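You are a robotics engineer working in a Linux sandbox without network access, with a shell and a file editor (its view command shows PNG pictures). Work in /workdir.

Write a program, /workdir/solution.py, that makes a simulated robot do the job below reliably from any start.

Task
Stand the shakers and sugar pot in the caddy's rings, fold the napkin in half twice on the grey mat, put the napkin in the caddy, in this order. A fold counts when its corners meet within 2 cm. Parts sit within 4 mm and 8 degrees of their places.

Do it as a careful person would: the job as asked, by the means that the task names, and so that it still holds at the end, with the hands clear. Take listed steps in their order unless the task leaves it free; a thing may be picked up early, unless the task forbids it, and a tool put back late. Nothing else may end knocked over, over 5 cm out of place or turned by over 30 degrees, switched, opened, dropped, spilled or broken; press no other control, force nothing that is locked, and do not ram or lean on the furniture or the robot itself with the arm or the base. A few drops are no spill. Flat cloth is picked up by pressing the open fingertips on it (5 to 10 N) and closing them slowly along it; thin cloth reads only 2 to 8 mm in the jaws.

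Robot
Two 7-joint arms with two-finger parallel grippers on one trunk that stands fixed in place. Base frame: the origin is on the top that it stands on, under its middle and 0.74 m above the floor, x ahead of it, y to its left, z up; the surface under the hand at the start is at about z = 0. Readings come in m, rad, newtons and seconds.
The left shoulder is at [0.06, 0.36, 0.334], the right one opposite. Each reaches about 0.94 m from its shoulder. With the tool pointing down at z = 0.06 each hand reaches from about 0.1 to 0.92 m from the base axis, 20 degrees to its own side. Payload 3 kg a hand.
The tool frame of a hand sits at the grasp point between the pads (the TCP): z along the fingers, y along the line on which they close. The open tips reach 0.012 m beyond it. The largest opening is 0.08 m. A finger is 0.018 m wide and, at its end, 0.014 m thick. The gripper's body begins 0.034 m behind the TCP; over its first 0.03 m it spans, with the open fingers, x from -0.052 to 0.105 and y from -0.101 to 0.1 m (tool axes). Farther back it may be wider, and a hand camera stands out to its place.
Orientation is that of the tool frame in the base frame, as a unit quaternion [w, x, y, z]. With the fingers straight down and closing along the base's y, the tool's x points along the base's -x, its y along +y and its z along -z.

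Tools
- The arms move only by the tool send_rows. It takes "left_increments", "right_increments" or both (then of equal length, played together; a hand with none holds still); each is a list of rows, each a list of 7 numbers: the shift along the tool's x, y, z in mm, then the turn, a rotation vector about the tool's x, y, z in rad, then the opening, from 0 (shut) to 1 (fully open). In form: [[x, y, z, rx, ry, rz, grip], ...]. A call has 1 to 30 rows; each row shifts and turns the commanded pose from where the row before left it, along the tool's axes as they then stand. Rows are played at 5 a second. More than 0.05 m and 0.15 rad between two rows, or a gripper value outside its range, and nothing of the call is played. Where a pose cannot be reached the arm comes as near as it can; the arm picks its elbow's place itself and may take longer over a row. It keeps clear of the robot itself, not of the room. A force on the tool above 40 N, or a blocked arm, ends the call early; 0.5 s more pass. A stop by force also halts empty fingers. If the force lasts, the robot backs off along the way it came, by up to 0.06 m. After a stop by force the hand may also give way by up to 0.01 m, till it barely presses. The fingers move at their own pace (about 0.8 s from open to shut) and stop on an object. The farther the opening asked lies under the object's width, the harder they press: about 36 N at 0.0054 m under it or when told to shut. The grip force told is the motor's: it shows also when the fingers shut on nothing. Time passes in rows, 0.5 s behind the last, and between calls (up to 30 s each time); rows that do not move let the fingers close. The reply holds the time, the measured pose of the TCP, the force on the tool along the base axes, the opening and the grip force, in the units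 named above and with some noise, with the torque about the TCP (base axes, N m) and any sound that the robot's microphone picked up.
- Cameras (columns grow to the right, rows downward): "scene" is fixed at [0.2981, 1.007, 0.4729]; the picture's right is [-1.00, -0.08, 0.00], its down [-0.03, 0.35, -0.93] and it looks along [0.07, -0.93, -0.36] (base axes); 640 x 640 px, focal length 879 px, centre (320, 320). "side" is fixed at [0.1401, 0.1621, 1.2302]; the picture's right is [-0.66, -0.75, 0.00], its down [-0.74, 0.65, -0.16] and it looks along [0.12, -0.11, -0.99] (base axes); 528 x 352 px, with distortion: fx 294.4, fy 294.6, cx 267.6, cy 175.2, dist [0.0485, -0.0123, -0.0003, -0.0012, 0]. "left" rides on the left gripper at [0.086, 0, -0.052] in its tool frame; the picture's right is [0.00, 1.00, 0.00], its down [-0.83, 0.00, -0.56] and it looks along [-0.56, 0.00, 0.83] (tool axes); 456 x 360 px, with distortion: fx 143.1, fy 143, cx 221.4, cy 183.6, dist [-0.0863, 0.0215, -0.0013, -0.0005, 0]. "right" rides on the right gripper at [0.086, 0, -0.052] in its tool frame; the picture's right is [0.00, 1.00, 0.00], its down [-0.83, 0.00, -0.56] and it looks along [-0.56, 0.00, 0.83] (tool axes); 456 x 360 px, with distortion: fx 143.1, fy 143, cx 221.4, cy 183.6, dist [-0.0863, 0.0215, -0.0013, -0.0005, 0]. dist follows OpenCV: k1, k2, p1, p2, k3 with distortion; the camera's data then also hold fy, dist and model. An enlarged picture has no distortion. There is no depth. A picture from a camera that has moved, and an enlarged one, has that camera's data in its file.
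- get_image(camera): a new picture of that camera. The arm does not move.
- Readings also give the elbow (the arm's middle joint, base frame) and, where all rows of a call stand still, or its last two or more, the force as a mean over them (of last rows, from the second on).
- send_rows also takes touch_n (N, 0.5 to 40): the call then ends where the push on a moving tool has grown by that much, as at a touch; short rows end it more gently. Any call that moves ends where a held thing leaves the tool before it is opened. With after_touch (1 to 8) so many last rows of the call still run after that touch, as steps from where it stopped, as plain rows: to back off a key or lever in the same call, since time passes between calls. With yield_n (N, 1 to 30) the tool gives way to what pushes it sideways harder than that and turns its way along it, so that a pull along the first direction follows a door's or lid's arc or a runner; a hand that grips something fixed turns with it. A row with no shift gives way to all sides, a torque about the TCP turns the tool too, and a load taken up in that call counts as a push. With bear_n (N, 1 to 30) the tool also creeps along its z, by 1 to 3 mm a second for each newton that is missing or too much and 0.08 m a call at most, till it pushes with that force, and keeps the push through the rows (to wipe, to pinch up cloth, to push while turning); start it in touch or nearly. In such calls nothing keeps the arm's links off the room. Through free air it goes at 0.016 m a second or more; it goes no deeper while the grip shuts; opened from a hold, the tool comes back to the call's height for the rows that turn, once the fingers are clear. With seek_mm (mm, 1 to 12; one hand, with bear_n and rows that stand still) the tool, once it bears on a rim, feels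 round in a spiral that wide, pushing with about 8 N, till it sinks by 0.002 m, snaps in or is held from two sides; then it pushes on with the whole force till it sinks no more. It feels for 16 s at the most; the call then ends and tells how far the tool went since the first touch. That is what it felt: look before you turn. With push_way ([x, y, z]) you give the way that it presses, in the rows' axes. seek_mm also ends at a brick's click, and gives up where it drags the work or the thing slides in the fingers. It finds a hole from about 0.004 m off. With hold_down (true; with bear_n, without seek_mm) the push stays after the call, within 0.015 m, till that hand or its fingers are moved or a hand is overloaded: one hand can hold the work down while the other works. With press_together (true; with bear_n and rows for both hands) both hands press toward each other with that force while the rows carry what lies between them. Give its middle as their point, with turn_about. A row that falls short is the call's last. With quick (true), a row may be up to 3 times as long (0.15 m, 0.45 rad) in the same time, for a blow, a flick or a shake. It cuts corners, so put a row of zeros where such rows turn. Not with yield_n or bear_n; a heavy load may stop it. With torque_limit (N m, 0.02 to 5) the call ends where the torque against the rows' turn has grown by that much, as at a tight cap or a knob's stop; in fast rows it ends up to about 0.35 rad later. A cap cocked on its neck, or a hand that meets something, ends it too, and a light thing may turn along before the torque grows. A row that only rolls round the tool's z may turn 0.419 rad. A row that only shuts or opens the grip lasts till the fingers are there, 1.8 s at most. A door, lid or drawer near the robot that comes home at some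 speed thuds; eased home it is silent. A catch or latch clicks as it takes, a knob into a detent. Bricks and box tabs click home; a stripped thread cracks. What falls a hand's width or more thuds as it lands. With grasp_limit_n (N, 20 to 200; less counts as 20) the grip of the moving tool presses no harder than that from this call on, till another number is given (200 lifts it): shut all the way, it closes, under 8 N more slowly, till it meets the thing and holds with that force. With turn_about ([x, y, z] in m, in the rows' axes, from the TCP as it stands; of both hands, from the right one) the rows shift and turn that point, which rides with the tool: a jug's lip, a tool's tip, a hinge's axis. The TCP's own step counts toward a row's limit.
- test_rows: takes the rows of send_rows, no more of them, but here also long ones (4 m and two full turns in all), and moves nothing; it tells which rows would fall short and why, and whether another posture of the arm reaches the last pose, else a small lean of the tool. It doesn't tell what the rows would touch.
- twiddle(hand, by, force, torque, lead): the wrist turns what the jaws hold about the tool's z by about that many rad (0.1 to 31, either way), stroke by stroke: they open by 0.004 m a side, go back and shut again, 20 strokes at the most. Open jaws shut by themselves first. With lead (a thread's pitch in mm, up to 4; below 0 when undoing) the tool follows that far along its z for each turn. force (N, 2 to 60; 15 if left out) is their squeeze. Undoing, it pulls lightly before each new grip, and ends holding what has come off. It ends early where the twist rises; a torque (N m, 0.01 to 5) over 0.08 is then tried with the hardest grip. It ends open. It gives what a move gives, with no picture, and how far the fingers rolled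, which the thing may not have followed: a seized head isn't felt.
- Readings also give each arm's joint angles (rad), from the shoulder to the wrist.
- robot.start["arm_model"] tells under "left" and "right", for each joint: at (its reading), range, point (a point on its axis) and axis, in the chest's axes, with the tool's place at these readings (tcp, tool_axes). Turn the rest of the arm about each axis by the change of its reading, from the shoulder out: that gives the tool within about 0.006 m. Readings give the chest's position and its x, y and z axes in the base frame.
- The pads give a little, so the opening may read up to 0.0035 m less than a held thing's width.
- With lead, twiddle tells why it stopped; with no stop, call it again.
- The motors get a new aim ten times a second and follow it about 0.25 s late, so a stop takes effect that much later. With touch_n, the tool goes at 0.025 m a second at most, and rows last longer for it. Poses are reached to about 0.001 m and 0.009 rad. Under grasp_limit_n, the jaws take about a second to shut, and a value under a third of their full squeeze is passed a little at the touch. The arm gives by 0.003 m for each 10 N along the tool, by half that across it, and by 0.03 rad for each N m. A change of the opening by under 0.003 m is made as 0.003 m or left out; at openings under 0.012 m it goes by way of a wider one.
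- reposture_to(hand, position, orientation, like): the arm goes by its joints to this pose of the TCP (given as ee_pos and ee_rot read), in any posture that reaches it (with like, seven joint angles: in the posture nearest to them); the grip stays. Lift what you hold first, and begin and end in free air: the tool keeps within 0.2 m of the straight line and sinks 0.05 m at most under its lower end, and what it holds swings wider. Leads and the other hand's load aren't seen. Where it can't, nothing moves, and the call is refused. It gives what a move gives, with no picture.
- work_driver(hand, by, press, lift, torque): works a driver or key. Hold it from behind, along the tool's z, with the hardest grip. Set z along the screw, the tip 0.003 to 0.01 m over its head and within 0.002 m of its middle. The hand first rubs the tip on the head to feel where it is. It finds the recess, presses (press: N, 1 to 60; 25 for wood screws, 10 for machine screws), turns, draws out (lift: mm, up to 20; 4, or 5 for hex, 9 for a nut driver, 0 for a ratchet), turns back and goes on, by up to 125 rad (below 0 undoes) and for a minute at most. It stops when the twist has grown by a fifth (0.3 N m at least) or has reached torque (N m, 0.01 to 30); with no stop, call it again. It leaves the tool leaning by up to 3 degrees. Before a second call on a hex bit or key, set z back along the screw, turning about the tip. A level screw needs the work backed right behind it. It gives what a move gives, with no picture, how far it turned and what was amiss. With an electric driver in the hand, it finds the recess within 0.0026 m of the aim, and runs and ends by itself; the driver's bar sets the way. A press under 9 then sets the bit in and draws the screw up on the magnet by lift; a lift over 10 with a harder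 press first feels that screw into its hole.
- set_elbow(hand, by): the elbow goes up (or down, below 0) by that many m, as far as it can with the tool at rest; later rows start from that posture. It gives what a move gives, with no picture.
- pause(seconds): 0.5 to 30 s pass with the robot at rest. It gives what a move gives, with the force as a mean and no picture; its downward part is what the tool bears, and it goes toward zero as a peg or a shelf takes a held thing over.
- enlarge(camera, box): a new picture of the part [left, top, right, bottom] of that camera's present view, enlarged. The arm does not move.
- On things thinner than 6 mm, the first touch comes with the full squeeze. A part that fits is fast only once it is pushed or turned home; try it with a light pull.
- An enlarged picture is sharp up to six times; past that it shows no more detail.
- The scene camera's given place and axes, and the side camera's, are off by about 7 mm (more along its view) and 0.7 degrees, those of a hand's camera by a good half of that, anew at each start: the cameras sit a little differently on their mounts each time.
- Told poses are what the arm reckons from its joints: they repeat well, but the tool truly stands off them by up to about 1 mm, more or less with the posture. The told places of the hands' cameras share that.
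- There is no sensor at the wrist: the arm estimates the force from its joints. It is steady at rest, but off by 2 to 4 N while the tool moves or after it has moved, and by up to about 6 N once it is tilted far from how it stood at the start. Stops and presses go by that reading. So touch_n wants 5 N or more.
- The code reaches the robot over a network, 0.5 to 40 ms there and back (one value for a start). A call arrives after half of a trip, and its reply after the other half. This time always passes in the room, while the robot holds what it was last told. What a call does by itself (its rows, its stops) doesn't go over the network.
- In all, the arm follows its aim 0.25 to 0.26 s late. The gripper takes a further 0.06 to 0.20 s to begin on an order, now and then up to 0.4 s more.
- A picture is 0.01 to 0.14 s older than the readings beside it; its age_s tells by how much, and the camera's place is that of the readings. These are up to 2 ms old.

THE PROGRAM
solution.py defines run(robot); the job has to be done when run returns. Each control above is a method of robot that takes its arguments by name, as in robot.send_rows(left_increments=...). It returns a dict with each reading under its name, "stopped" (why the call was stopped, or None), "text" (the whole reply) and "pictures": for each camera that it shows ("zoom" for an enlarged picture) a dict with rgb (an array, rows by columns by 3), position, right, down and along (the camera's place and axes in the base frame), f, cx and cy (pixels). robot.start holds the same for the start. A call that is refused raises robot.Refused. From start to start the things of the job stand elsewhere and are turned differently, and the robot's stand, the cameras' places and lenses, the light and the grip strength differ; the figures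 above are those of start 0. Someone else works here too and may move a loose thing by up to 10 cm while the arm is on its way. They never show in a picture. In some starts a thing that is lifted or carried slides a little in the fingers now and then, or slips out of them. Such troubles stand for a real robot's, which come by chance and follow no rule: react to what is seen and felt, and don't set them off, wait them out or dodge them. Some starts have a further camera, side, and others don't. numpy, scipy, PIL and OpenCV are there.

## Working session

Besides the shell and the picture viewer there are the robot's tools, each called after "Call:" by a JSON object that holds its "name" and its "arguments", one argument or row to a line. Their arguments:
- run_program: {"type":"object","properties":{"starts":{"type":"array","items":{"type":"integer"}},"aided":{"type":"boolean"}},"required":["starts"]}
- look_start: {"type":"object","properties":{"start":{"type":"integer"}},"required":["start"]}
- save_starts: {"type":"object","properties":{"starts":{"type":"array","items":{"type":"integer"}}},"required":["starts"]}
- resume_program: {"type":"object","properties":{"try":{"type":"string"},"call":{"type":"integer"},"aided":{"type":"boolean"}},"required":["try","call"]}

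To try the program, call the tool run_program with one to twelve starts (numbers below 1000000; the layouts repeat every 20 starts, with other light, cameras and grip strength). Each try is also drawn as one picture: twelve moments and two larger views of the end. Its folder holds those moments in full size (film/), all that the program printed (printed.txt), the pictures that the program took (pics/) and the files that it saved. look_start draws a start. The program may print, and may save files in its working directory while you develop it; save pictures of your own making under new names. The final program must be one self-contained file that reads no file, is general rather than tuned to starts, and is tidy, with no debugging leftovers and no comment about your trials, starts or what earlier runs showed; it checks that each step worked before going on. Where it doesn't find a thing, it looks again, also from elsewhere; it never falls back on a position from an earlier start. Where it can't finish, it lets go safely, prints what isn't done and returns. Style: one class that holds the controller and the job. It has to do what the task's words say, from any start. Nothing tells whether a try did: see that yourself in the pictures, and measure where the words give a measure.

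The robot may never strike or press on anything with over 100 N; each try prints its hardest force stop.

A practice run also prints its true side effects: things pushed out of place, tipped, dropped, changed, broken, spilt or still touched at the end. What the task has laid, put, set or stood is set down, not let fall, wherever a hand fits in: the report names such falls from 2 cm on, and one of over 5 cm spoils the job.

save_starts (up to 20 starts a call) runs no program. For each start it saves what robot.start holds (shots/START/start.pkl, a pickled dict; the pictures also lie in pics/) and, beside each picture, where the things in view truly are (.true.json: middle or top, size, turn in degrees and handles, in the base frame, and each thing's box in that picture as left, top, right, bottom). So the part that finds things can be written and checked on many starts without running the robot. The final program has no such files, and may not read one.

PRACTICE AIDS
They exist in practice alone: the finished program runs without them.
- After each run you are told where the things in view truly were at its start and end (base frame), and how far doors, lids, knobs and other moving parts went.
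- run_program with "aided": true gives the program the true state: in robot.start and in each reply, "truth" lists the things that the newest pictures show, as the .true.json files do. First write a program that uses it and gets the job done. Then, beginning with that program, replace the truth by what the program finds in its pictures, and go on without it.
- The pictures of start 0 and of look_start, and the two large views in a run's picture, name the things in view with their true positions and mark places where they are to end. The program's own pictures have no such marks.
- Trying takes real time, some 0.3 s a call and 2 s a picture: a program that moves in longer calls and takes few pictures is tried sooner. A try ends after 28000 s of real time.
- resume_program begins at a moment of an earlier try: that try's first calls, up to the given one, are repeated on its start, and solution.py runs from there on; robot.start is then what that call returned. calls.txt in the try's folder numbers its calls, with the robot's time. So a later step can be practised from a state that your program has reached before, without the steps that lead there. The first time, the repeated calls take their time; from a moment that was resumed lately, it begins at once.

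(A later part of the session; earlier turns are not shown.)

```bash
cd /workdir && cat base.py && cat kin.py
```

```text
from scipy.optimize import least_squares
import numpy as np, time, pickle, cv2
from scipy.spatial.transform import Rotation as Rot
np.set_printoptions(precision=4,suppress=True,linewidth=200)
H=('left','right')
MODEL={'left': {'at': [-0.33318, -0.39375, 0.01187, 2.60281, 0.00471, 0.93148, -0.32725], 'range': [[-2.86234, 2.86234], [-1.72788, 1.72788], [-2.86234, 2.86234], [0.10472, 3.03687], [-2.86234, 2.86234], [-0.57596, 3.12414], [-3.64774, 2.07694]], 'point': [[0.06, 0.36, 0.0], [0.06, 0.36, 0.0], [-0.0546, 0.3204, 0.2919], [0.0177, 0.3443, 0.3235], [0.3567, 0.4582, 0.161], [0.3567, 0.4582, 0.161], [0.4402, 0.4864, 0.0541]], 'axis': [[0.0, 0.0, -1.0], [-0.327, 0.945, 0.0], [0.3626, 0.1255, -0.9235], [-0.3165, 0.9486, 0.0046], [-0.761, -0.2568, 0.5958], [-0.3192, 0.9477, 0.0009], [-0.0008, -0.0012, 1.0]], 'slides': [False, False, False, False, False, False, False], 'tcp': [0.4402, 0.4866, -0.0459], 'tool_axes': [[-1.0, 0.0024, -0.0008], [0.0024, 1.0, 0.0012], [0.0008, 0.0012, -1.0]]}, 'right': {'at': [0.6428, 0.35535, 0.0747, 1.70431, -0.02932, 1.0821, 0.72553], 'range': [[-2.86234, 2.86234], [-1.72788, 1.72788], [-2.86234, 2.86234], [0.10472, 3.03687], [-2.86234, 2.86234], [-0.57596, 3.12414], [-3.64774, 2.07694]], 'point': [[0.06, -0.36, 0.0], [0.06, -0.36, 0.0], [0.148, -0.2941, 0.2963], [0.2061, -0.2429, 0.2677], [0.4901, 0.0063, 0.1605], [0.4901, 0.0063, 0.1605], [0.5559, 0.0648, 0.0536]], 'axis': [[0.0, 0.0, 1.0], [-0.5995, 0.8004, 0.0], [0.2785, 0.2086, 0.9375], [-0.6538, 0.7562, 0.026], [0.6602, 0.5869, -0.4687], [-0.6644, 0.7474, 0.0], [0.0007, 0.0006, -1.0]], 'slides': [False, False, False, False, False, False, False], 'tcp': [0.556, 0.0649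, -0.0464], 'tool_axes': [[-1.0, -0.0011, -0.0007], [-0.0011, 1.0, 0.0006], [0.0007, 0.0006, -1.0]]}}
def q2R(q): return Rot.from_quat([q[1],q[2],q[3],q[0]])
def down(yaw=0.0, pitch=0.0, roll=0.0):
    return Rot.from_euler('z',yaw)*Rot.from_euler('y',pitch)*Rot.from_euler('x',roll)*Rot.from_matrix(np.diag([-1.,1,-1]))

class C:
    def __init__(s,robot):
        s.r=robot; s.last=robot.start
        if 'left_ee_pos' not in s.last: s.last=robot.pause(seconds=0.5)
        s.g={h:(s.last[h+'_grip_width']/0.08 if s.last[h+'_grip_width']>0.012 else 0.) for h in H}; s.n=0
        s.model=robot.start.get('arm_model') or MODEL
        s.g={h:min(1.,v) for h,v in s.g.items()}
        s.cmd={}
        for h in H: s.sync(h)
    def sync(s,h): s.cmd[h]=(s.pos(h),s.rot(h))
    def F(s,h): return np.array(s.last.get(h+'_mean force',s.last[h+'_ft_force']))
    def press(s,h,f=8,log=False):
        f0=s.F(h)[2]; d=1.5
        for i in range(14):
            s.send({h:[list(s.cmd[h][1].inv().apply([0,0,-d]))+[0,0,0,s.g[h]]]})
            F=s.F(h)[2]; e=(s.pos(h)[2]-s.cmd[h][0][2])*1000
            if log: print('      cmd %.4f z %.4f e %.1f F %.1f'%(s.cmd[h][0][2],s.pos(h)[2],e,F),s.last[h+'_moment'])
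            if F>=f-0.5 or s.last['stopped']: break
            d=1.0 if F<3 else 0.6
    def pos(s,h): return np.array(s.last[h+'_ee_pos'])
    def rot(s,h): return q2R(s.last[h+'_ee_rot'])
    def send(s,rows,**kw):
        s.last=s.r.send_rows(**{h+'_increments':[[float(x) for x in r] for r in rr] for h,rr in rows.items()},**kw)
        for h,rr in rows.items():
            p,R=s.cmd[h]
            for r in rr:
                p=p+R.apply(np.array(r[:3])/1000); R=R*Rot.from_rotvec(r[3:6])
            s.cmd[h]=(p,R)
        if s.last['stopped'] or 'out of reach' in s.last['text'] or 'bear_n' in kw:
            for h in rows: s.sync(h)
        return s.last
    def go(s,step=0.03,turn=0.12,quiet=False,**a):
        """left=[(p,R,g),...] waypoints"""
        W={h:a.pop(h) for h in H if h in a}
        W={h:(w if isinstance(w,list) else [w]) for h,w in W.items()}
        cur={h:s.cmd[h]+(s.g[h],) for h in W}; rows={h:[] for h in W}
        for k in range(len(next(iter(W.values())))):
            tg={}
            for h in W:
                w=tuple(W[h][k])+(None,None)
                tg[h]=(cur[h][0] if w[0] is None else np.array(w[0],float),cur[h][1] if w[1] is None else w[1],cur[h][2] if w[2] is None else w[2])
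            n=int(max([1]+[max(np.ceil(np.linalg.norm(tg[h][0]-cur[h][0])/step),np.ceil((cur[h][1].inv()*tg[h][1]).magnitude()/turn)) for h in W]))
            for h in W:
                p,R,g=cur[h]; rv=(R.inv()*tg[h][1]).as_rotvec()/n; d=(tg[h][0]-p)/n
                for i in range(n):
                    rows[h].append(list(R.inv().apply(d)*1000)+list(rv)+[g+(tg[h][2]-g)*(i+1)/n]); R=R*Rot.from_rotvec(rv)
            cur=tg
        N=len(next(iter(rows.values())))
        for i in range(0,N,30):
            s.send({h:r[i:i+30] for h,r in rows.items()},**a)
            if s.last['stopped']: break
        for h in W: s.g[h]=cur[h][2]
        if not quiet:
            for h in W: print('go',h,cur[h][0],'err',(s.pos(h)-cur[h][0])*1000,'F',s.last[h+'_ft_force'],'w',s.last[h+'_grip_width'],s.last['stopped'],'t',s.last['t'],'q',s.q(h).round(2))
            s.extra()
    def extra(s):
        for l in s.last['text'].split('\n'):
            if not l.startswith(('left_','right_','chest','t:','left joints','right joints','stops so far')): print('   >>',l)
    def grip(s,h,g,n=1,**kw):
        s.send({h:[[0]*6+[s.g[h]+(g-s.g[h])*(i+1)/n] for i in range(n)]},**kw); s.g[h]=g
    def pinch(s,w=0.04,n=5,z=0.0122,**a):
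        """left=(xy,R)"""
        g=w/0.08
        s.go(quiet=True,**{h:[(np.r_[xy,0.05],R,g),(np.r_[xy,0.022],R)] for h,(xy,R) in a.items()})
        s.go(quiet=True,step=0.003,**{h:(np.r_[xy,z],R) for h,(xy,R) in a.items()})
        f={h:s.F(h) for h in a}; st=s.last['stopped']
        s.send({h:[[0]*6+[g*(1-(i+1)/n)] for i in range(n)] for h in a})
        for h in a:
            s.g[h]=0; print('pinch',h,s.pos(h),'F',f[h],s.F(h),'w',s.last[h+'_grip_width'],st,s.last['stopped'],s.last['t'],s.q(h).round(2))
        s.extra()
    def edge(s,w=0.04,z=0.0145,f=7,n=8,**a):
        """left=(xy,R,inward)"""
        g=w/0.08
        s.go(quiet=True,**{h:[(np.r_[xy,0.06],R,g),(np.r_[xy,z+0.005],R)] for h,(xy,R,i) in a.items()})
        s.go(quiet=True,step=0.003,**{h:(np.r_[xy,z],R) for h,(xy,R,i) in a.items()})
        s.send({h:[[0]*6+[g]]*3+[list(R.inv().apply(np.r_[i,0])*w*500/n)+[0,0,0,g*(1-(k+1)/n)] for k in range(n)] for h,(xy,R,i) in a.items()},**({'bear_n':f} if f else {})); s.extra()
        for h in a: s.g[h]=0; print('edge',h,s.pos(h),s.F(h),s.last[h+'_grip_width'],s.last['stopped'])
        s.send({h:[list(R.inv().apply([0,0,5.]))+[0,0,0,0]]*2 for h,(xy,R,i) in a.items()})
        for h in a: s.sync(h)
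    def pic(s,cam,box=None,name=None):
        r=s.r.get_image(camera=cam) if box is None else s.r.enlarge(camera=cam,box=[int(b) for b in box])
        p=next(iter(r['pictures'].values()))
        if name: pickle.dump(dict(p),open(name+'.pkl','wb'))
        return p
    def zoom_at(s,cam,P,size):
        p=s.r.start['pictures'][cam] if cam in getattr(s.r.start,'get',lambda *a:{})('pictures',{}) and cam in('scene','side') else s.pic(cam)
        d=np.array(P)-p['position']; z=d@p['along']; u=p['f']*(d@p['right'])/z+p['cx']; v=p['f']*(d@p['down'])/z+p['cy']; r=p['f']*size/z/2
        Hh,Ww=p['rgb'].shape[:2]
        return s.pic(cam,[max(0,u-r),max(0,v-r),min(Ww,u+r),min(Hh,v+r)])
    def nap(s,tag=''):
        for t in s.last.get('truth',[]):
            if t['name']=='napkin':
                print('NAP',tag,{k:v for k,v in t.items() if k not in('name','corners','box')}); return np.array(t.get('own_corners',t.get('corners')))
    def top(s,h='right',at=(0.4,-0.23),z=0.33,name=None):
        s.go(quiet=True,step=0.045,**{h:[(np.r_[s.pos(h)[:2],max(0.12,s.pos(h)[2])],),([at[0]+0.09,at[1],z],down(0,0.45),1.0)]})
        return s.pic(h,[130,60,320,230],name)
    def fk(s,h,q):
        m=s.model[h]; R=np.eye(3); t=np.zeros(3)
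        for i in range(7):
            a=np.array(m['axis'][i]);a=a/np.linalg.norm(a);p=np.array(m['point'][i])
            Ri=Rot.from_rotvec(a*(q[i]-m['at'][i])).as_matrix()
            t=R@(p-Ri@p)+t; R=R@Ri
        return R@np.array(m['tcp'])+t+[0,0,.334],Rot.from_matrix(R@np.array(m['tool_axes']).T)
    def ik(s,h,p,R):
        m=s.model[h]; lo,hi=np.array(m['range']).T; sg=m['axis'][0][2]
        az=np.arctan2(p[1]-m['point'][0][1],p[0]-.06)
        x=R.apply([-1,0,0]); yaw=np.arctan2(x[1],x[0]); q7=(sg*(az-yaw)+0.785+np.pi)%(2*np.pi)-np.pi-0.785
        q0=np.clip(np.array([az*sg,0.3,0,2.0,0,0.8,q7]),lo+1e-3,hi-1e-3)
        def f(q):
            pp,RR=s.fk(h,q); return np.r_[pp-p,0.2*(RR*R.inv()).as_rotvec(),1e-3*q[[2,4]]]
        r=least_squares(f,q0,bounds=(lo,hi),max_nfev=40)
        return r.x,np.linalg.norm(r.fun[:6])
    def q(s,h): return np.array(s.last[h+'_joint angles'])
    def repost(s,h,p,R):
        q,e=s.ik(h,np.array(p),R); x,y,z,w=R.as_quat(); t=s.last['t']
        s.last=s.r.reposture_to(hand=h,position=[float(v) for v in p],orientation=[w,x,y,z],like=[float(v) for v in q])
        s.sync(h)
        print('repost',h,p,'want',q,'got',s.q(h),'dt',s.last['t']-t,s.pos(h)); s.extra()
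def yaw_for(direction,ref=0.0):
    """yaw so that jaws close along direction"""
    y=np.arctan2(direction[1],direction[0])-np.pi/2
    return (y-ref+np.pi/2)%np.pi-np.pi/2+ref
def tilt(R,a,az=0.0):
    """lean so that the wrist goes toward azimuth az"""
    return Rot.from_rotvec(a*np.array([-np.sin(az),np.cos(az),0]))*R
def gaps(K):
    return [round(float(np.linalg.norm(K[i]-K[j]))*1000) for i,j in((0,1),(2,3),(0,3),(1,2),(0,2),(1,3))]
def project(pic,P):
    d=np.asarray(P,float)-pic['position']
    z=d@pic['along']; x=d@pic['right']/z; y=d@pic['down']/z
    if 'dist' in pic:
        k1,k2,p1,p2,k3=pic['dist']; r2=x*x+y*y; k=1+k1*r2+k2*r2*r2+k3*r2**3
        x,y=x*k+2*p1*x*y+p2*(r2+2*x*x),y*k+p1*(r2+2*y*y)+2*p2*x*y
    uv=np.stack([pic['f']*x+pic['cx']-.5,pic.get('fy',pic['f'])*y+pic['cy']-.5],-1)
    uv[z<0.01]=-1e4
    return uv
def ortho(pic,x0,x1,y0,y1,res=0.001,z=0):
    X,Y=np.meshgrid(np.arange(x0,x1,res),np.arange(y0,y1,res),indexing='ij')
    uv=project(pic,np.stack([X,Y,X*0+z],-1)).astype(np.float32)
    return cv2.remap(pic['rgb'],uv[...,0],uv[...,1],cv2.INTER_LINEAR)
def save_top(pic,name,K=None,box=(0.22,0.68,-0.44,0.02)):
    im=ortho(pic,*box).copy()
    for k in range(-20,20):
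        r=int(round((k*.1-box[0])*1000)); c=int(round((k*.1-box[2])*1000))
        cv2.line(im,(0,r),(8,r),(0,255,255),1); cv2.putText(im,'%.1f'%(k*.1),(10,r+4),0,.4,(255,255,255))
        cv2.line(im,(c,0),(c,8),(0,255,255),1); cv2.putText(im,'%.1f'%(k*.1),(c-12,22),0,.4,(255,255,255))
    if K is not None:
        for i,k in enumerate(K):
            cv2.circle(im,(int(round((k[1]-box[2])*1000)),int(round((k[0]-box[0])*1000))),2,[(255,0,0),(0,160,0),(0,0,255),(255,0,255)][i],-1)
    cv2.imwrite(name+'.png',im[...,::-1])
def unit(v): v=np.array(v,float); return v/np.linalg.norm(v)
def truthK(c,tag):
    c.pic('side'); c.last=c.r.pause(seconds=0.5)
    for t in c.last.get('truth',[]):
        if t['name']=='napkin':
            K=np.array(t['own_corners']); print('  K',tag,(K*1000).round().astype(int).tolist(),'open',t['lies_open'],'top',t['top_z'],'gaps',gaps(K)); return K
def release(c,B,R,u,z,room=0.055):
    g=(room+0.012)/0.08
    c.go(quiet=True,**{h:[(None,None,0.1),(None,None,0.3),(np.r_[B[h]+u*(room-g*0.04),z],None,g),(None,),(None,)] for h in B})
    c.go(quiet=True,step=0.015,**{h:(np.r_[B[h]+u*(room-g*0.04),0.07],) for h in B})
def iron(c,A,B,R,z):
    c.go(quiet=True,**{h:[(np.r_[A[h],0.06],R[h],0),(None,),(None,),(np.r_[A[h],z+0.01],)] for h in B})
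    c.go(quiet=True,step=0.008,**{h:[(np.r_[A[h],z],),(np.r_[B[h],z],)] for h in B}); print('iron F',[c.F(h) for h in B])
    c.go(quiet=True,**{h:(np.r_[B[h],0.07],) for h in B})
def fold(c,E,T,R,u,layers,ins=0.03,w=0.05):
    """E: edge points to take, T: where they go, u: direction"""
    c.go(quiet=True,**{h:(np.r_[E[h]+u*(ins-w/2),0.1],R[h],w/0.08) for h in H})
    c.edge(w=w,z=0.016,**{h:(E[h]+u*(ins-w/2),tilt(R[h],0.02*layers,np.arctan2(-u[1],-u[0])),u) for h in H})
    truthK(c,'held')
    z=0.0135+0.002*layers*2+0.003
    A={h:c.pos(h)[:2] for h in H}; B={h:T[h]-u*(ins+0.004) for h in H}
    c.go(quiet=True,step=0.012,**{h:[(np.r_[A[h]+(B[h]-A[h])*t,zz],R[h]) for t,zz in((0.02,0.03),(0.35,0.115),(0.65,0.115),(0.95,0.04),(1,z))] for h in H})
    truthK(c,'laid')
    release(c,B,R,u,z); truthK(c,'free')
    for h in H: c.pic(h,[150,110,290,220])
    iron(c,{h:B[h]-u*0.03 for h in H},{h:T[h] for h in H},R,z-0.003); K=truthK(c,'ironed')
    for h in H: c.pic(h,[150,110,290,220])
    return K
def slide(c,h,p,v,R,f,z=0.018):
    c.go(quiet=True,**{h:[(np.r_[p,0.06],R,0),(None,),(np.r_[p,z+0.004],)]})
    c.send({h:[[0]*7]*2}); f0=c.F(h)[2]
    for k in range(16):
        c.send({h:[list(R.inv().apply([0,0,-1.]))+[0]*4,[0]*7,[0]*7]})
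        if c.F(h)[2]-f0>f: break
    print('slide z',c.pos(h)[2],c.cmd[h][0][2],'F',c.F(h)[2]-f0,f0)
    c.go(quiet=True,step=0.004,**{h:(c.cmd[h][0]+np.r_[v,0],)})
    c.go(quiet=True,**{h:(c.cmd[h][0]+[0,0,0.04],)})
def campose(c,h):
    p0=c.r.start['pictures'][h]; R0=q2R(c.r.start[h+'_ee_rot']); t0=np.array(c.r.start[h+'_ee_pos'])
    D=c.rot(h)*R0.inv(); q=dict(p0)
    q['position']=c.pos(h)+D.apply(p0['position']-t0)
    for k in('right','down','along'): q[k]=D.apply(p0[k])
    return q
def view(c,h,lo,hi,name):
    P=np.array([[x,y,z] for x in np.linspace(lo[0],hi[0],3) for y in np.linspace(lo[1],hi[1],3) for z in(lo[2],hi[2])])
    q=campose(c,h); uv=project(q,P); Hh,Ww=q['rgb'].shape[:2]
    a=np.clip(uv.min(0),0,[Ww-20,Hh-20]); b=np.clip(uv.max(0),a+20,[Ww,Hh])
    r=c.r.enlarge(camera=h,box=[int(v) for v in(*a,*b)]); p=dict(r['pictures']['zoom']); p['truth']=r.get('truth'); p['hand']=h; p['ee']=(c.pos(h),c.rot(h).as_matrix())
    pickle.dump(p,open(name+'.pkl','wb')); return p
import numpy as np,pickle
from scipy.spatial.transform import Rotation as Rot
from scipy.optimize import least_squares
S=pickle.load(open('/workdir/shots/0/start.pkl','rb'))
def fk(h,q,pts=False):
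    m=S['arm_model'][h]; R=np.eye(3); t=np.zeros(3); P=[]
    for i in range(7):
        a=np.array(m['axis'][i]);a=a/np.linalg.norm(a);p=np.array(m['point'][i])
        P.append(R@p+t+[0,0,.334])
        Ri=Rot.from_rotvec(a*(q[i]-m['at'][i])).as_matrix()
        t=R@(p-Ri@p)+t; R=R@Ri
    p=R@np.array(m['tcp'])+t+[0,0,.334]; Rt=R@np.array(m['tool_axes']).T
    return (p,Rt,P) if pts else (p,Rt)
def down(yaw=0.0, pitch=0.0,roll=0):
    return (Rot.from_euler('z',yaw)*Rot.from_euler('y',pitch)*Rot.from_euler('x',roll)).as_matrix()@np.diag([-1.,1,-1])
def ik(h,p,R,q0=None):
    m=S['arm_model'][h]; lo,hi=np.array(m['range']).T
    if q0 is None:
        az=np.arctan2(p[1]-m['point'][0][1],p[0]-.06)
        q0=np.array([az*m['axis'][0][2],0.3,0,2.0,0,0.8,0.])
    def f(q):
        pp,RR=fk(h,q); return np.r_[pp-p,0.2*Rot.from_matrix(RR@R.T).as_rotvec(),1e-4*(q-q0)]
    r=least_squares(f,np.clip(q0,lo+1e-3,hi-1e-3),bounds=(lo,hi),max_nfev=60)
    return r.x,np.linalg.norm(r.fun[:6])
if __name__=='__main__':
    for h in('left','right'):
        print(h)
        for x in (0.15,0.2,0.25,0.3,0.4,0.5,0.6):
            print(x,' '.join('%3d'%(1000*ik(h,np.array([x,y,0.012]),down())[1]) for y in np.arange(0.2,-0.6,-0.05)))
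        print('y  ',' '.join('%3d'%round(100*y) for y in np.arange(0.2,-0.6,-0.05)))
```

View /workdir/start0/pics/000_scene.png

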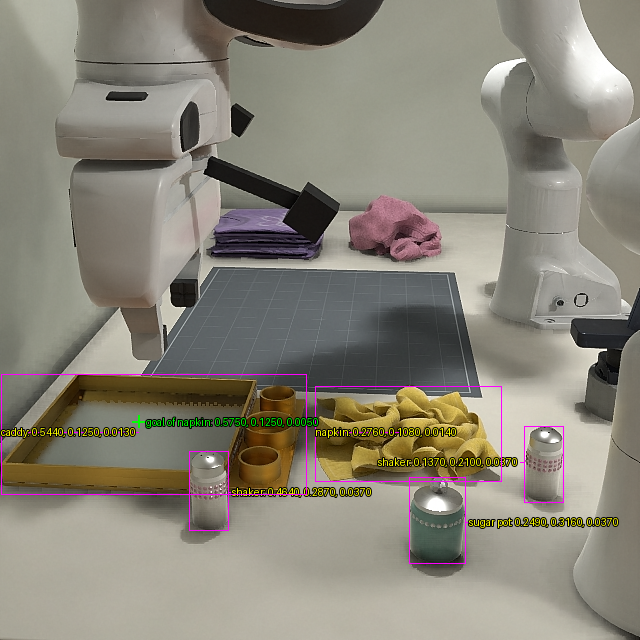

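```bash
cd /workdir && ls runs && ls runs/018_start0 && python3 -c "
import pickle,json
S=pickle.load(open('shots/0/start.pkl','rb'))
print(S.keys())
print(S['text'])
for k,p in S['pictures'].items(): print(k,{a:(b if a!='rgb' else b.shape) for a,b in p.items()})
import glob
for f in glob.glob('shots/0/pics/*.true.json'): print(f, open(f).read()[:3000]); break
for s in range(20):
    S=pickle.load(open(f'shots/{s}/start.pkl','rb')); print(s,list(S['pictures']),S['left_ee_pos'],S['right_ee_pos'],S['chest position'])
"; nproc
```

```text
002_start0
003_start1
004_start1
005_start1
006_start1
007_start1
008_start1
009_start1
010_start1
011_start1
012_start1
013_start1
014_start1
015_start1
016_start1
017_start1
018_start0
018_start11
018_start12
018_start13
018_start16
018_start18
018_start2
018_start9
019_start0
020_start12
caddy0.pkl
calls.txt
film
film.png
mat0.pkl
mat1.pkl
mat2.pkl
mat3.pkl
mat4.pkl
pics
printed.txt
rings0.pkl
solution.py
survey0.pkl
survey1.pkl
thing1.pkl
thing2.pkl
dict_keys(['stopped', 'text', 't', 'left_ee_pos', 'left_ee_rot', 'left_ft_force', 'left_moment', 'left_grip_width', 'left_gripper_force', 'left_joint angles', 'left_elbow', 'right_ee_pos', 'right_ee_rot', 'right_ft_force', 'right_moment', 'right_grip_width', 'right_gripper_force', 'right_joint angles', 'right_elbow', 'chest position', 'chest axes', 'pictures', 'arm_model'])
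t: 0.0
left_ee_pos: [0.4402, 0.4865, 0.2882]
left_ee_rot: [0.0, 0.001, 1.0, 0.001]
left_ft_force: [0.0, 0.0, 0.0]
left_moment: [0.0, 0.0, 0.0]
left_grip_width: 0.08
left_gripper_force: 0.0
left_joint angles: [-0.333, -0.394, 0.012, 2.602, 0.005, 0.932, -0.328]
left_elbow: [0.0181, 0.3439, 0.658]
right_ee_pos: [0.556, 0.0652, 0.2877]
right_ee_rot: [0.0, -0.001, 1.0, 0.0]
right_ft_force: [0.0, 0.0, 0.0]
right_moment: [0.0, 0.0, 0.0]
right_grip_width: 0.08
right_gripper_force: 0.1
right_joint angles: [0.642, 0.356, 0.075, 1.703, -0.03, 1.082, 0.726]
right_elbow: [0.206, -0.243, 0.6022]
chest position: [0.0002, -0.0, 0.3339]
chest axes: [[1.0, 0.0004, 0.0], [-0.0004, 1.0, 0.0], [0.0, 0.0, 1.0]]
scene {'position': array([0.2981, 1.007 , 0.4729]), 'right': array([-0.9971, -0.0756,  0.    ]), 'down': array([-0.0269,  0.3548, -0.9345]), 'along': array([ 0.0707, -0.9319, -0.3558]), 'f': 879.2, 'cx': 320.0, 'cy': 320.0, 'age_s': 0.082, 'rgb': (640, 640, 3)}
right {'position': array([0.4699, 0.0654, 0.3397]), 'right': array([-2.4e-03,  1.0e+00, -3.0e-04]), 'down': array([0.8268, 0.0022, 0.5626]), 'along': array([ 0.5626,  0.0011, -0.8268]), 'f': 143.1, 'cx': 221.4, 'cy': 183.6, 'fy': 143.0, 'dist': array([-0.0863,  0.0215, -0.0013, -0.0005,  0.    ]), 'model': 'radial', 'age_s': 0.032, 'rgb': (360, 456, 3)}
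left {'position': array([0.3539, 0.4871, 0.3409]), 'right': array([1.3e-03, 1.0e+00, 2.0e-04]), 'down': array([ 0.8268, -0.0012,  0.5626]), 'along': array([ 5.626e-01, -6.000e-04, -8.268e-01]), 'f': 143.1, 'cx': 221.4, 'cy': 183.6, 'fy': 143.0, 'dist': array([-0.0863,  0.0215, -0.0013, -0.0005,  0.    ]), 'model': 'radial', 'age_s': 0.037, 'rgb': (360, 456, 3)}
side {'position': array([0.1401, 0.1621, 1.2302]), 'right': array([-0.6622, -0.7493,  0.    ]), 'down': array([-0.7391,  0.6531, -0.1649]), 'along': array([ 0.1235, -0.1092, -0.9863]), 'f': 294.4, 'cx': 267.6, 'cy': 175.2, 'fy': 294.6, 'dist': array([ 0.0485, -0.0123, -0.0003, -0.0012,  0.    ]), 'model': 'radial', 'age_s': 0.102, 'rgb': (352, 528, 3)}
shots/0/pics/000_side.true.json {"time_s": 0.0, "things": [{"name": "shaker", "centre": [0.137, 0.21, 0.037], "size": [0.034, 0.033, 0.073], "yaw": 102.0, "tilt": 0, "foot_top_z": [0.0, 0.073], "box": [255, 230, 264, 239]}, {"name": "shaker", "centre": [0.464, 0.287, 0.037], "size": [0.034, 0.033, 0.073], "yaw": 108.0, "tilt": 0, "foot_top_z": [0.0, 0.073], "box": [186, 182, 198, 191]}, {"name": "sugar pot", "centre": [0.249, 0.316, 0.037], "size": [0.048, 0.047, 0.073], "yaw": 91.0, "tilt": 0, "foot_top_z": [0.0, 0.073], "box": [214, 225, 228, 238]}, {"name": "napkin", "centre": [0.276, 0.108, 0.014], "corners": [[0.175, 0.177, 0.02], [0.19, 0.031, 0.001], [0.382, 0.031, 0.013], [0.353, 0.205, 0.001]], "top_z": 0.043, "own_corners": [[0.219, 0.187, 0.001], [0.19, 0.031, 0.001], [0.351, 0.022, 0.001], [0.353, 0.205, 0.001]], "lies_open": 0.3, "box": [227, 161, 283, 222]}, {"name": "grey mat", "top": [0.4, -0.285, 0.0], "size": [0.54, 0.45], "yaw": 90.0}, {"name": "caddy", "top": [0.575, 0.125, 0.005], "size": [0.224, 0.224], "yaw": 90.0}, {"name": "caddy", "centre":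 [0.544, 0.125, 0.013], "size": [0.232, 0.294, 0.026], "yaw": 90.0, "tilt": 0, "foot_top_z": [0.0, 0.026], "box": [166, 120, 252, 190]}]}
0 ['scene', 'right', 'left', 'side'] [0.4402, 0.4865, 0.2882] [0.556, 0.0652, 0.2877] [0.0002, -0.0, 0.3339]
1 ['scene', 'right', 'left', 'side'] [0.4052, 0.5468, 0.3206] [0.5631, 0.0668, 0.2951] [-0.0001, 0.0, 0.3343]
2 ['scene', 'right', 'left', 'side'] [0.4184, 0.5268, 0.3445] [0.6023, -0.0144, 0.2637] [0.0, 0.0001, 0.3341]
3 ['scene', 'right', 'left', 'side'] [0.424, 0.5206, 0.3444] [0.5545, 0.0692, 0.3308] [-0.0, 0.0002, 0.3343]
4 ['scene', 'right', 'left', 'side'] [0.4576, 0.4904, 0.3452] [0.5891, 0.0584, 0.2465] [0.0, -0.0, 0.3341]
5 ['scene', 'right', 'left', 'side'] [0.3525, 0.4816, 0.2948] [0.6077, 0.0036, 0.3441] [0.0001, -0.0001, 0.3342]
6 ['scene', 'right', 'left', 'side'] [0.3991, 0.5144, 0.2495] [0.594, 0.0282, 0.3383] [0.0001, 0.0001, 0.334]
7 ['scene', 'right', 'left', 'side'] [0.4804, 0.4698, 0.2871] [0.5705, 0.0232, 0.2475] [-0.0, -0.0, 0.3341]
8 ['scene', 'right', 'left', 'side'] [0.4626, 0.487, 0.3032] [0.4849, -0.014, 0.3344] [-0.0001, -0.0001, 0.334]
9 ['scene', 'right', 'left', 'side'] [0.4701, 0.48, 0.2907] [0.5693, 0.003, 0.3179] [0.0001, -0.0, 0.3341]
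10 ['scene', 'right', 'left', 'side'] [0.4661, 0.4526, 0.2517] [0.5272, 0.0376, 0.3439] [-0.0001, 0.0001, 0.334]
11 ['scene', 'right', 'left', 'side'] [0.4606, 0.4893, 0.3136] [0.578, 0.0286, 0.2729] [0.0002, -0.0, 0.3341]
12 ['scene', 'right', 'left', 'side'] [0.3877, 0.5486, 0.2514] [0.6135, 0.0303, 0.2872] [0.0, 0.0001, 0.334]
13 ['scene', 'right', 'left', 'side'] [0.5134, 0.4326, 0.2475] [0.4834, 0.0422, 0.2501] [0.0, -0.0002, 0.334]
14 ['scene', 'right', 'left', 'side'] [0.4544, 0.4321, 0.3447] [0.6206, -0.0138, 0.2515] [0.0001, 0.0002, 0.334]
15 ['scene', 'right', 'left', 'side'] [0.4765, 0.4736, 0.309] [0.5255, 0.0282, 0.2923] [-0.0001, -0.0002, 0.3341]
16 ['scene', 'right', 'left', 'side'] [0.3929, 0.5448, 0.2455] [0.4812, 0.0587, 0.2535] [-0.0001, -0.0001, 0.3339]
17 ['scene', 'right', 'left', 'side'] [0.4506, 0.4977, 0.3261] [0.5573, 0.0043, 0.3303] [-0.0001, 0.0, 0.3339]
18 ['scene', 'right', 'left', 'side'] [0.4494, 0.4995, 0.319] [0.5903, 0.0673, 0.3227] [-0.0002, 0.0001, 0.3339]
19 ['scene', 'right', 'left', 'side'] [0.4108, 0.524, 0.3257] [0.6082, 0.0853, 0.3161] [-0.0001, -0.0002, 0.3341]
2
```

```bash
cd /workdir && sed -n '/^def run/,$p' runs/018_start0/solution.py | tail -40; echo ----; sed -n '/^def run/,$p' runs/019_start0/solution.py | tail -40; echo; cat runs/019_start0/printed.txt | cut -c1-260 | head -50; echo; cat runs/020_start12/printed.txt | cut -c1-400 | head -20; python3 -c "
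import pickle
for n in ('survey0','thing1','mat0','rings0'):
    p=pickle.load(open(f'runs/018_start0/{n}.pkl','rb')); print(n,p['rgb'].shape,p['f'],p['cx'],p['cy'],p['along'])
"
```

```text
def run(robot):
    c=C(robot); d=np.pi/2; r,l='right','left'; t=time.time()
    T={tuple(t['centre']):t for t in robot.start['truth'] if t['name'] in('shaker','sugar pot')}
    c.go(quiet=True,step=0.045,left=([0.42,0.56,0.3],down(0)),right=([0.5,0.1,0.32],down(0,0.3)))
    view(c,r,(0.3,-0.1,0),(0.75,0.32,0.03),'caddy0')
    c.go(step=0.045,right=([0.38,0.2,0.32],down(0,0.45))); view(c,r,(0.0,0.0,0),(0.55,0.46,0.08),'survey0')
    c.go(step=0.045,right=([0.42,0.08,0.3],down(0,0.6))); view(c,r,(0.0,0.0,0),(0.55,0.46,0.08),'survey1')
    c.go(step=0.045,right=([0.48,0.12,0.16],down(0,0.3))); view(c,r,(0.36,0.0,0),(0.48,0.25,0.03),'rings0')
    for i,(p,t) in enumerate(T.items()):
        p=np.array(p); az=np.arctan2(p[1]+.36,p[0]-.06)
        if np.hypot(p[0]-.06,p[1]-.36)<0.17: continue
        c.go(quiet=True,step=0.045,right=([p[0],p[1],0.15],down(az,-0.15))); view(c,r,p-[.07,.07,.037],p+[.07,.07,.037],'thing%d'%i)
    c.go(step=0.045,right=[([0.4,0.0,0.25],down(0,0.2)),([0.55,-0.15,0.33],down(0,0.45))]); view(c,r,(0.08,-0.63,0),(0.7,0.02,0.0),'mat0')
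    c.go(step=0.045,right=([0.5,-0.4,0.3],down(0,0.45))); view(c,r,(0.08,-0.63,0),(0.7,0.02,0.0),'mat1')
    c.go(step=0.045,right=([0.45,-0.2,0.33],down(d,0.45))); view(c,r,(0.08,-0.63,0),(0.7,0.02,0.0),'mat2')
    c.go(step=0.045,right=([0.45,-0.55,0.3],down(0,0)))
    c.go(step=0.045,left=([0.42,-0.15,0.33],down(-d,0.3))); view(c,l,(0.08,-0.63,0),(0.7,0.02,0.0),'mat3')
    c.go(step=0.045,left=([0.42,-0.05,0.33],down(0,0.3))); view(c,l,(0.08,-0.63,0),(0.7,0.02,0.0),'mat4')
----
def run(robot):
    c=C(robot); r='right'
    for i,p in enumerate(([0.137,0.21,0.04],[0.249,0.316,0.04])):
        q=robot.start['pictures']['scene']; uv=project(q,np.array([p]))[0]
        z=c.pic('scene',[uv[0]-55,uv[1]-55,uv[0]+55,uv[1]+55],'s%d'%i)
    c.go(quiet=True,left=([0.42,0.56,0.3],down(0)),right=([0.45,0.1,0.2],down(0)))
    p=np.array([0.464,0.287,0.037]); R=down(1.0,-0.3)
    c.go(quiet=True,right=[([p[0],p[1],0.15],R),([p[0],p[1],0.052],R)]); c.pic(r,[150,120,290,300]); c.grip(r,0,3,grasp_limit_n=25); print(c.last['right_grip_width'],c.last['right_gripper_force']); c.extra()
    c.go(quiet=True,right=([p[0],p[1],0.11],R)); c.pic(r,[150,120,290,300])
    c.go(quiet=True,right=([0.428,0.2027,0.1],R)); c.pic(r,[150,90,290,300])
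    c.go(right=([0.428,0.2027,0.08],R)); c.go(right=([0.428,0.2027,0.05],R),touch_n=6); c.grip(r,0.8,2); c.go(right=([0.428,0.2027,0.13],R)); c.pic(r,[150,90,290,300])
    p=np.array([0.249,0.316,0.037]); R=down(1.3,-0.15)
    c.go(quiet=True,right=[([p[0],p[1],0.15],R,1),([p[0],p[1],0.052],R)]); c.pic(r,[150,120,290,300]); c.grip(r,0,3,grasp_limit_n=25); print(c.last['right_grip_width'],c.last['right_gripper_force'])
    c.go(quiet=True,right=([p[0],p[1],0.15],R)); c.pic(r,[150,120,290,300])
    R=down(1.57,-0.15); c.go(quiet=True,right=[([0.428,0.125,0.15],R),([0.428,0.125,0.1],R)]); c.pic(r,[150,90,290,300])
    c.go(right=([0.428,0.125,0.08],R)); c.go(right=([0.428,0.125,0.05],R),touch_n=6); c.grip(r,0.9,2); c.go(right=([0.428,0.125,0.13],R)); c.pic(r,[150,90,290,300])

0.032 21.5
go right [0.428  0.2027 0.08  ] err [1.  0.  0.8] F [-1.4, -0.9, -0.6] w 0.032 None t 11.2 q [ 0.76  0.66  0.2   1.93 -0.38  0.27  0.26]
go right [0.428  0.2027 0.05  ] err [-0.1  0.5  7.2] F [-1.0, 1.2, 0.5] w 0.032 stopped in row 1 (right hand): the force on the tool changed by as much as was asked; the commanded pose now lies on the row's line, as far along as the tool got t 13.0 q [ 0.79  0
   >> stopped in row 1 (right hand): the force on the tool changed by as much as was asked; the commanded pose now lies on the row's line, as far along as the tool got
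go right [0.428  0.2027 0.13  ] err [ 0.7 -0.8 -0.7] F [-0.2, 0.1, 0.2] w 0.064 None t 15.3 q [ 0.71  0.56  0.27  1.96 -0.34  0.36  0.22]
0.0 6.5
go right [0.428 0.125 0.08 ] err [0.7 0.7 0.2] F [-1.6, 1.9, 1.1] w 0.0 None t 26.3 q [ 0.18  0.7   0.71  2.03 -0.68  0.53 -0.25]
go right [0.428 0.125 0.05 ] err [ 0.7  0.5 -0.3] F [-0.3, -0.1, 0.3] w 0.0 None t 28.1 q [ 0.23  0.76  0.65  2.01 -0.72  0.48 -0.22]
go right [0.428 0.125 0.13 ] err [ 1.  -0.2  0.2] F [-0.4, -0.3, 0.4] w 0.072 None t 30.7 q [ 0.11  0.61  0.8   2.06 -0.58  0.6  -0.3 ]

{'stopped': None, 'right hand would fall short': 'row 2, 3 (row 2: the arm would meet the other arm; short by 0.083 m and 0.0 rad; no clear posture reaches the last pose from here)', 'pictures': {}}
-0.5 0.0 0.4s right hand would fall short: row 2, 3 (row 2: the arm would meet the other arm; short by 0.083 m and 0.0 rad; no clear posture reaches the last pose from here)
-0.5 0.2 0.4s right hand would fall short: row 2, 3 (row 2: the arm would meet the other arm; short by 0.042 m and 0.0 rad; no clear posture reaches the last pose from here; it does with the tool turned by [0.332, 0.401, 0.07] rad about the base axes)
-0.5 0.4 0.6s right hand would fall short: row 2, 3 (row 2: the arm would meet the robot's body; short by 0.005 m and 0.0 rad; no clear posture reaches the last pose from here; it does with the tool turned by [0.175, 0.192, 0.07] rad about the base axes)
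-0.5 0.6 0.8s right hand would fall short: row 2, 3 (row 2: the arm would meet the robot's body; short by 0.008 m and 0.0 rad; no clear posture reaches the last pose from here; it does with the tool turned by [-0.017, 0.209, 0.14] rad about the base axes)
0.0 0.0 0.9s right hand would fall short: row 2, 3 (row 2: the arm would meet the other arm; short by 0.083 m and 0.0 rad; no clear posture reaches the last pose from here; it does with the tool turned by [0.436, 0.297, 0.0] rad about the base axes)
0.0 0.2 0.6s right hand would fall short: row 2, 3 (row 2: the arm would meet the other arm; short by 0.032 m and 0.0 rad; no clear posture reaches the last pose from here; it does with the tool turned by [0.105, 0.506, 0.07] rad about the base axes)
0.0 0.4 0.7s right hand would fall short: row 3 (row 3: the arm would meet the robot's body; short by 0.047 m and 0.0 rad; no clear posture reaches the last pose from here; it does with the tool turned by [0.052, 0.244, 0.07] rad about the base axes)
0.0 0.6 0.1s every row is in reach
0.4 0.0 0.7s right hand would fall short: row 2, 3 (row 2: the arm would meet the other arm; short by 0.083 m and 0.0 rad; no clear posture reaches the last pose from here)
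0.4 0.2 0.9s right hand would fall short: row 2, 3 (row 2: the arm would meet the other arm; short by 0.032 m and 0.0 rad; no clear posture reaches the last pose from here; it does with the tool turned by [0.506, 0.105, -0.07] rad about the base axes)
0.4 0.4 0.7s right hand would fall short: row 3 (row 3: the arm would meet the robot's body; short by 0.048 m and 0.0 rad; no clear posture reaches the last pose from here; it does with the tool turned by [0.244, 0.052, -0.07] rad about the base axes)
0.4 0.6 0.8s right hand would fall short: row 3 (row 3: the arm would meet the robot's body; short by 0.047 m and 0.0 rad; no clear posture reaches the last pose from here; it does with the tool turned by [0.175, -0.122, -0.14] rad about the base axes)
1.3 right hand would fall short: row 1, 2 (row 1: the arm would meet the robot's body; short by 0.007 m and 0.035 rad; no clear posture reaches the last pose from here; it does with the tool turned by [0.07, 0.244, 0.035] rad about the base axes)
2.0 every row is in reach
2.9 every row is in reach
go right [0.249 0.316 0.076] err [-0.9 -0.9 43.5] F [0.4, 0.2, 0.6] w 0.0799 None t 7.0 q [ 0.67  0.84  0.74  1.68 -0.77  0.76  0.44]
   >> right hand out of reach, approached as far as the arm can: row 13 (row 13: the arm would meet the robot's body; short by 0.02 m and 0.0 rad)
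t: 7.0
left_ee_pos: [0.4194, 0.559, 0.2996]
survey0 (360, 456, 3) 188.6 207.9 263.3 [ 0.1473 -0.0036 -0.9891]
thing1 (360, 456, 3) 276.2 248.8 277.5 [ 0.3564  0.5744 -0.737 ]
mat0 (360, 456, 3) 207.8 334.4 290.0 [ 1.489e-01  7.000e-04 -9.889e-01]
rings0 (360, 456, 3) 328.7 222.2 282.5 [ 0.2917 -0.0037 -0.9565]
```

```bash
cd /workdir && python3 - <<'E'
import json,glob
for s in range(20):
    T=json.load(open(f'shots/{s}/pics/000_side.true.json'))['things']
    print(s,[(t['name'][:2],t['centre'][:2]) for t in T if t['name'] in('shaker','sugar pot')],[t['centre'][:2] for t in T if t['name']=='napkin'])
E
sed -n '/^def run/,$p' runs/020_start12/solution.py; cat runs/019_start0/calls.txt | head -8
```

```text
0 [('sh', [0.137, 0.21]), ('sh', [0.464, 0.287]), ('su', [0.249, 0.316])] [[0.276, 0.108]]
1 [('sh', [0.232, 0.28]), ('sh', [0.421, 0.312]), ('su', [0.34, 0.346])] [[0.276, 0.108]]
2 [('sh', [0.093, 0.122]), ('sh', [0.362, 0.236]), ('su', [0.284, 0.255])] [[0.276, 0.108]]
3 [('sh', [0.132, 0.166]), ('sh', [0.346, 0.255]), ('su', [0.369, 0.358])] [[0.276, 0.108]]
4 [('sh', [0.144, 0.21]), ('sh', [0.272, 0.238]), ('su', [0.324, 0.335])] [[0.276, 0.108]]
5 [('sh', [0.239, 0.242]), ('sh', [0.349, 0.246]), ('su', [0.331, 0.344])] [[0.276, 0.108]]
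6 [('sh', [0.125, 0.162]), ('sh', [0.314, 0.233]), ('su', [0.402, 0.348])] [[0.276, 0.108]]
7 [('sh', [0.125, 0.198]), ('sh', [0.417, 0.291]), ('su', [0.284, 0.267])] [[0.276, 0.108]]
8 [('sh', [0.129, 0.158]), ('sh', [0.294, 0.255]), ('su', [0.411, 0.356])] [[0.276, 0.108]]
9 [('sh', [0.17, 0.244]), ('sh', [0.234, 0.257]), ('su', [0.266, 0.326])] [[0.276, 0.108]]
10 [('sh', [0.123, 0.161]), ('sh', [0.363, 0.246]), ('su', [0.377, 0.341])] [[0.276, 0.108]]
11 [('sh', [0.244, 0.311]), ('sh', [0.311, 0.247]), ('su', [0.321, 0.332])] [[0.276, 0.108]]
12 [('sh', [0.131, 0.253]), ('sh', [0.294, 0.264]), ('su', [0.385, 0.342])] [[0.276, 0.108]]
13 [('sh', [0.132, 0.218]), ('sh', [0.311, 0.205]), ('su', [0.24, 0.234])] [[0.226, 0.058]]
14 [('sh', [0.303, 0.297]), ('sh', [0.454, 0.289]), ('su', [0.379, 0.351])] [[0.276, 0.108]]
15 [('sh', [0.272, 0.299]), ('sh', [0.355, 0.269]), ('su', [0.363, 0.353])] [[0.276, 0.108]]
16 [('sh', [0.283, 0.231]), ('sh', [0.336, 0.282]), ('su', [0.38, 0.358])] [[0.276, 0.108]]
17 [('sh', [0.285, 0.312]), ('sh', [0.307, 0.252]), ('su', [0.408, 0.34])] [[0.276, 0.108]]
18 [('sh', [0.084, 0.174]), ('sh', [0.333, 0.239]), ('su', [0.33, 0.323])] [[0.276, 0.108]]
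19 [('sh', [0.257, 0.33]), ('sh', [0.253, 0.26]), ('su', [0.366, 0.325])] [[0.276, 0.108]]
def run(robot):
    c=C(robot); h='right'
    c.go(quiet=True,left=([0.42,0.56,0.3],down(0)),right=([0.35,0.15,0.2],down(0)))
    p=np.array([0.131,0.253,0.046]); b=np.arctan2(0.36-p[1],0.06-p[0]); first=True
    for dy in(-0.5,0,0.4):
        for t in (0,0.2,0.4,0.6):
            R=down(b+dy,-t); t0=time.time()
            r=robot.test_rows(right_increments=rows_to(c,h,[(p+[0.05,-0.05,0.12],R),(p+[0,0,0.07],R),(p,R)]))
            if first: print({k:v for k,v in r.items() if k not in('truth','text')}); first=False
            print('%.1f %.1f'%(dy,t),'%.1fs'%(time.time()-t0),r['text'][:260].replace('\n',' | '))
    p=np.array([0.249,0.316,0.046])
    for y in(1.3,2.0,2.9):
        R=down(y,-0.15); r=robot.test_rows(right_increments=rows_to(c,h,[(p+[0,0,0.07],R),(p,R)])); print(y,r['text'][:260].replace('\n',' | '))
    R=down(1.3,-0.15); c.go(right=[(p+[0,0,0.1],R),(p+[0,0,0.03],R)]); print(c.last['text']); print(list(c.last.keys()))
1 0.1 s enlarge
2 0.1 s enlarge
3 1.6 s send_rows
4 4.8 s send_rows
5 4.8 s enlarge
6 8.0 s send_rows
7 9.1 s send_rows
8 9.1 s enlarge
```

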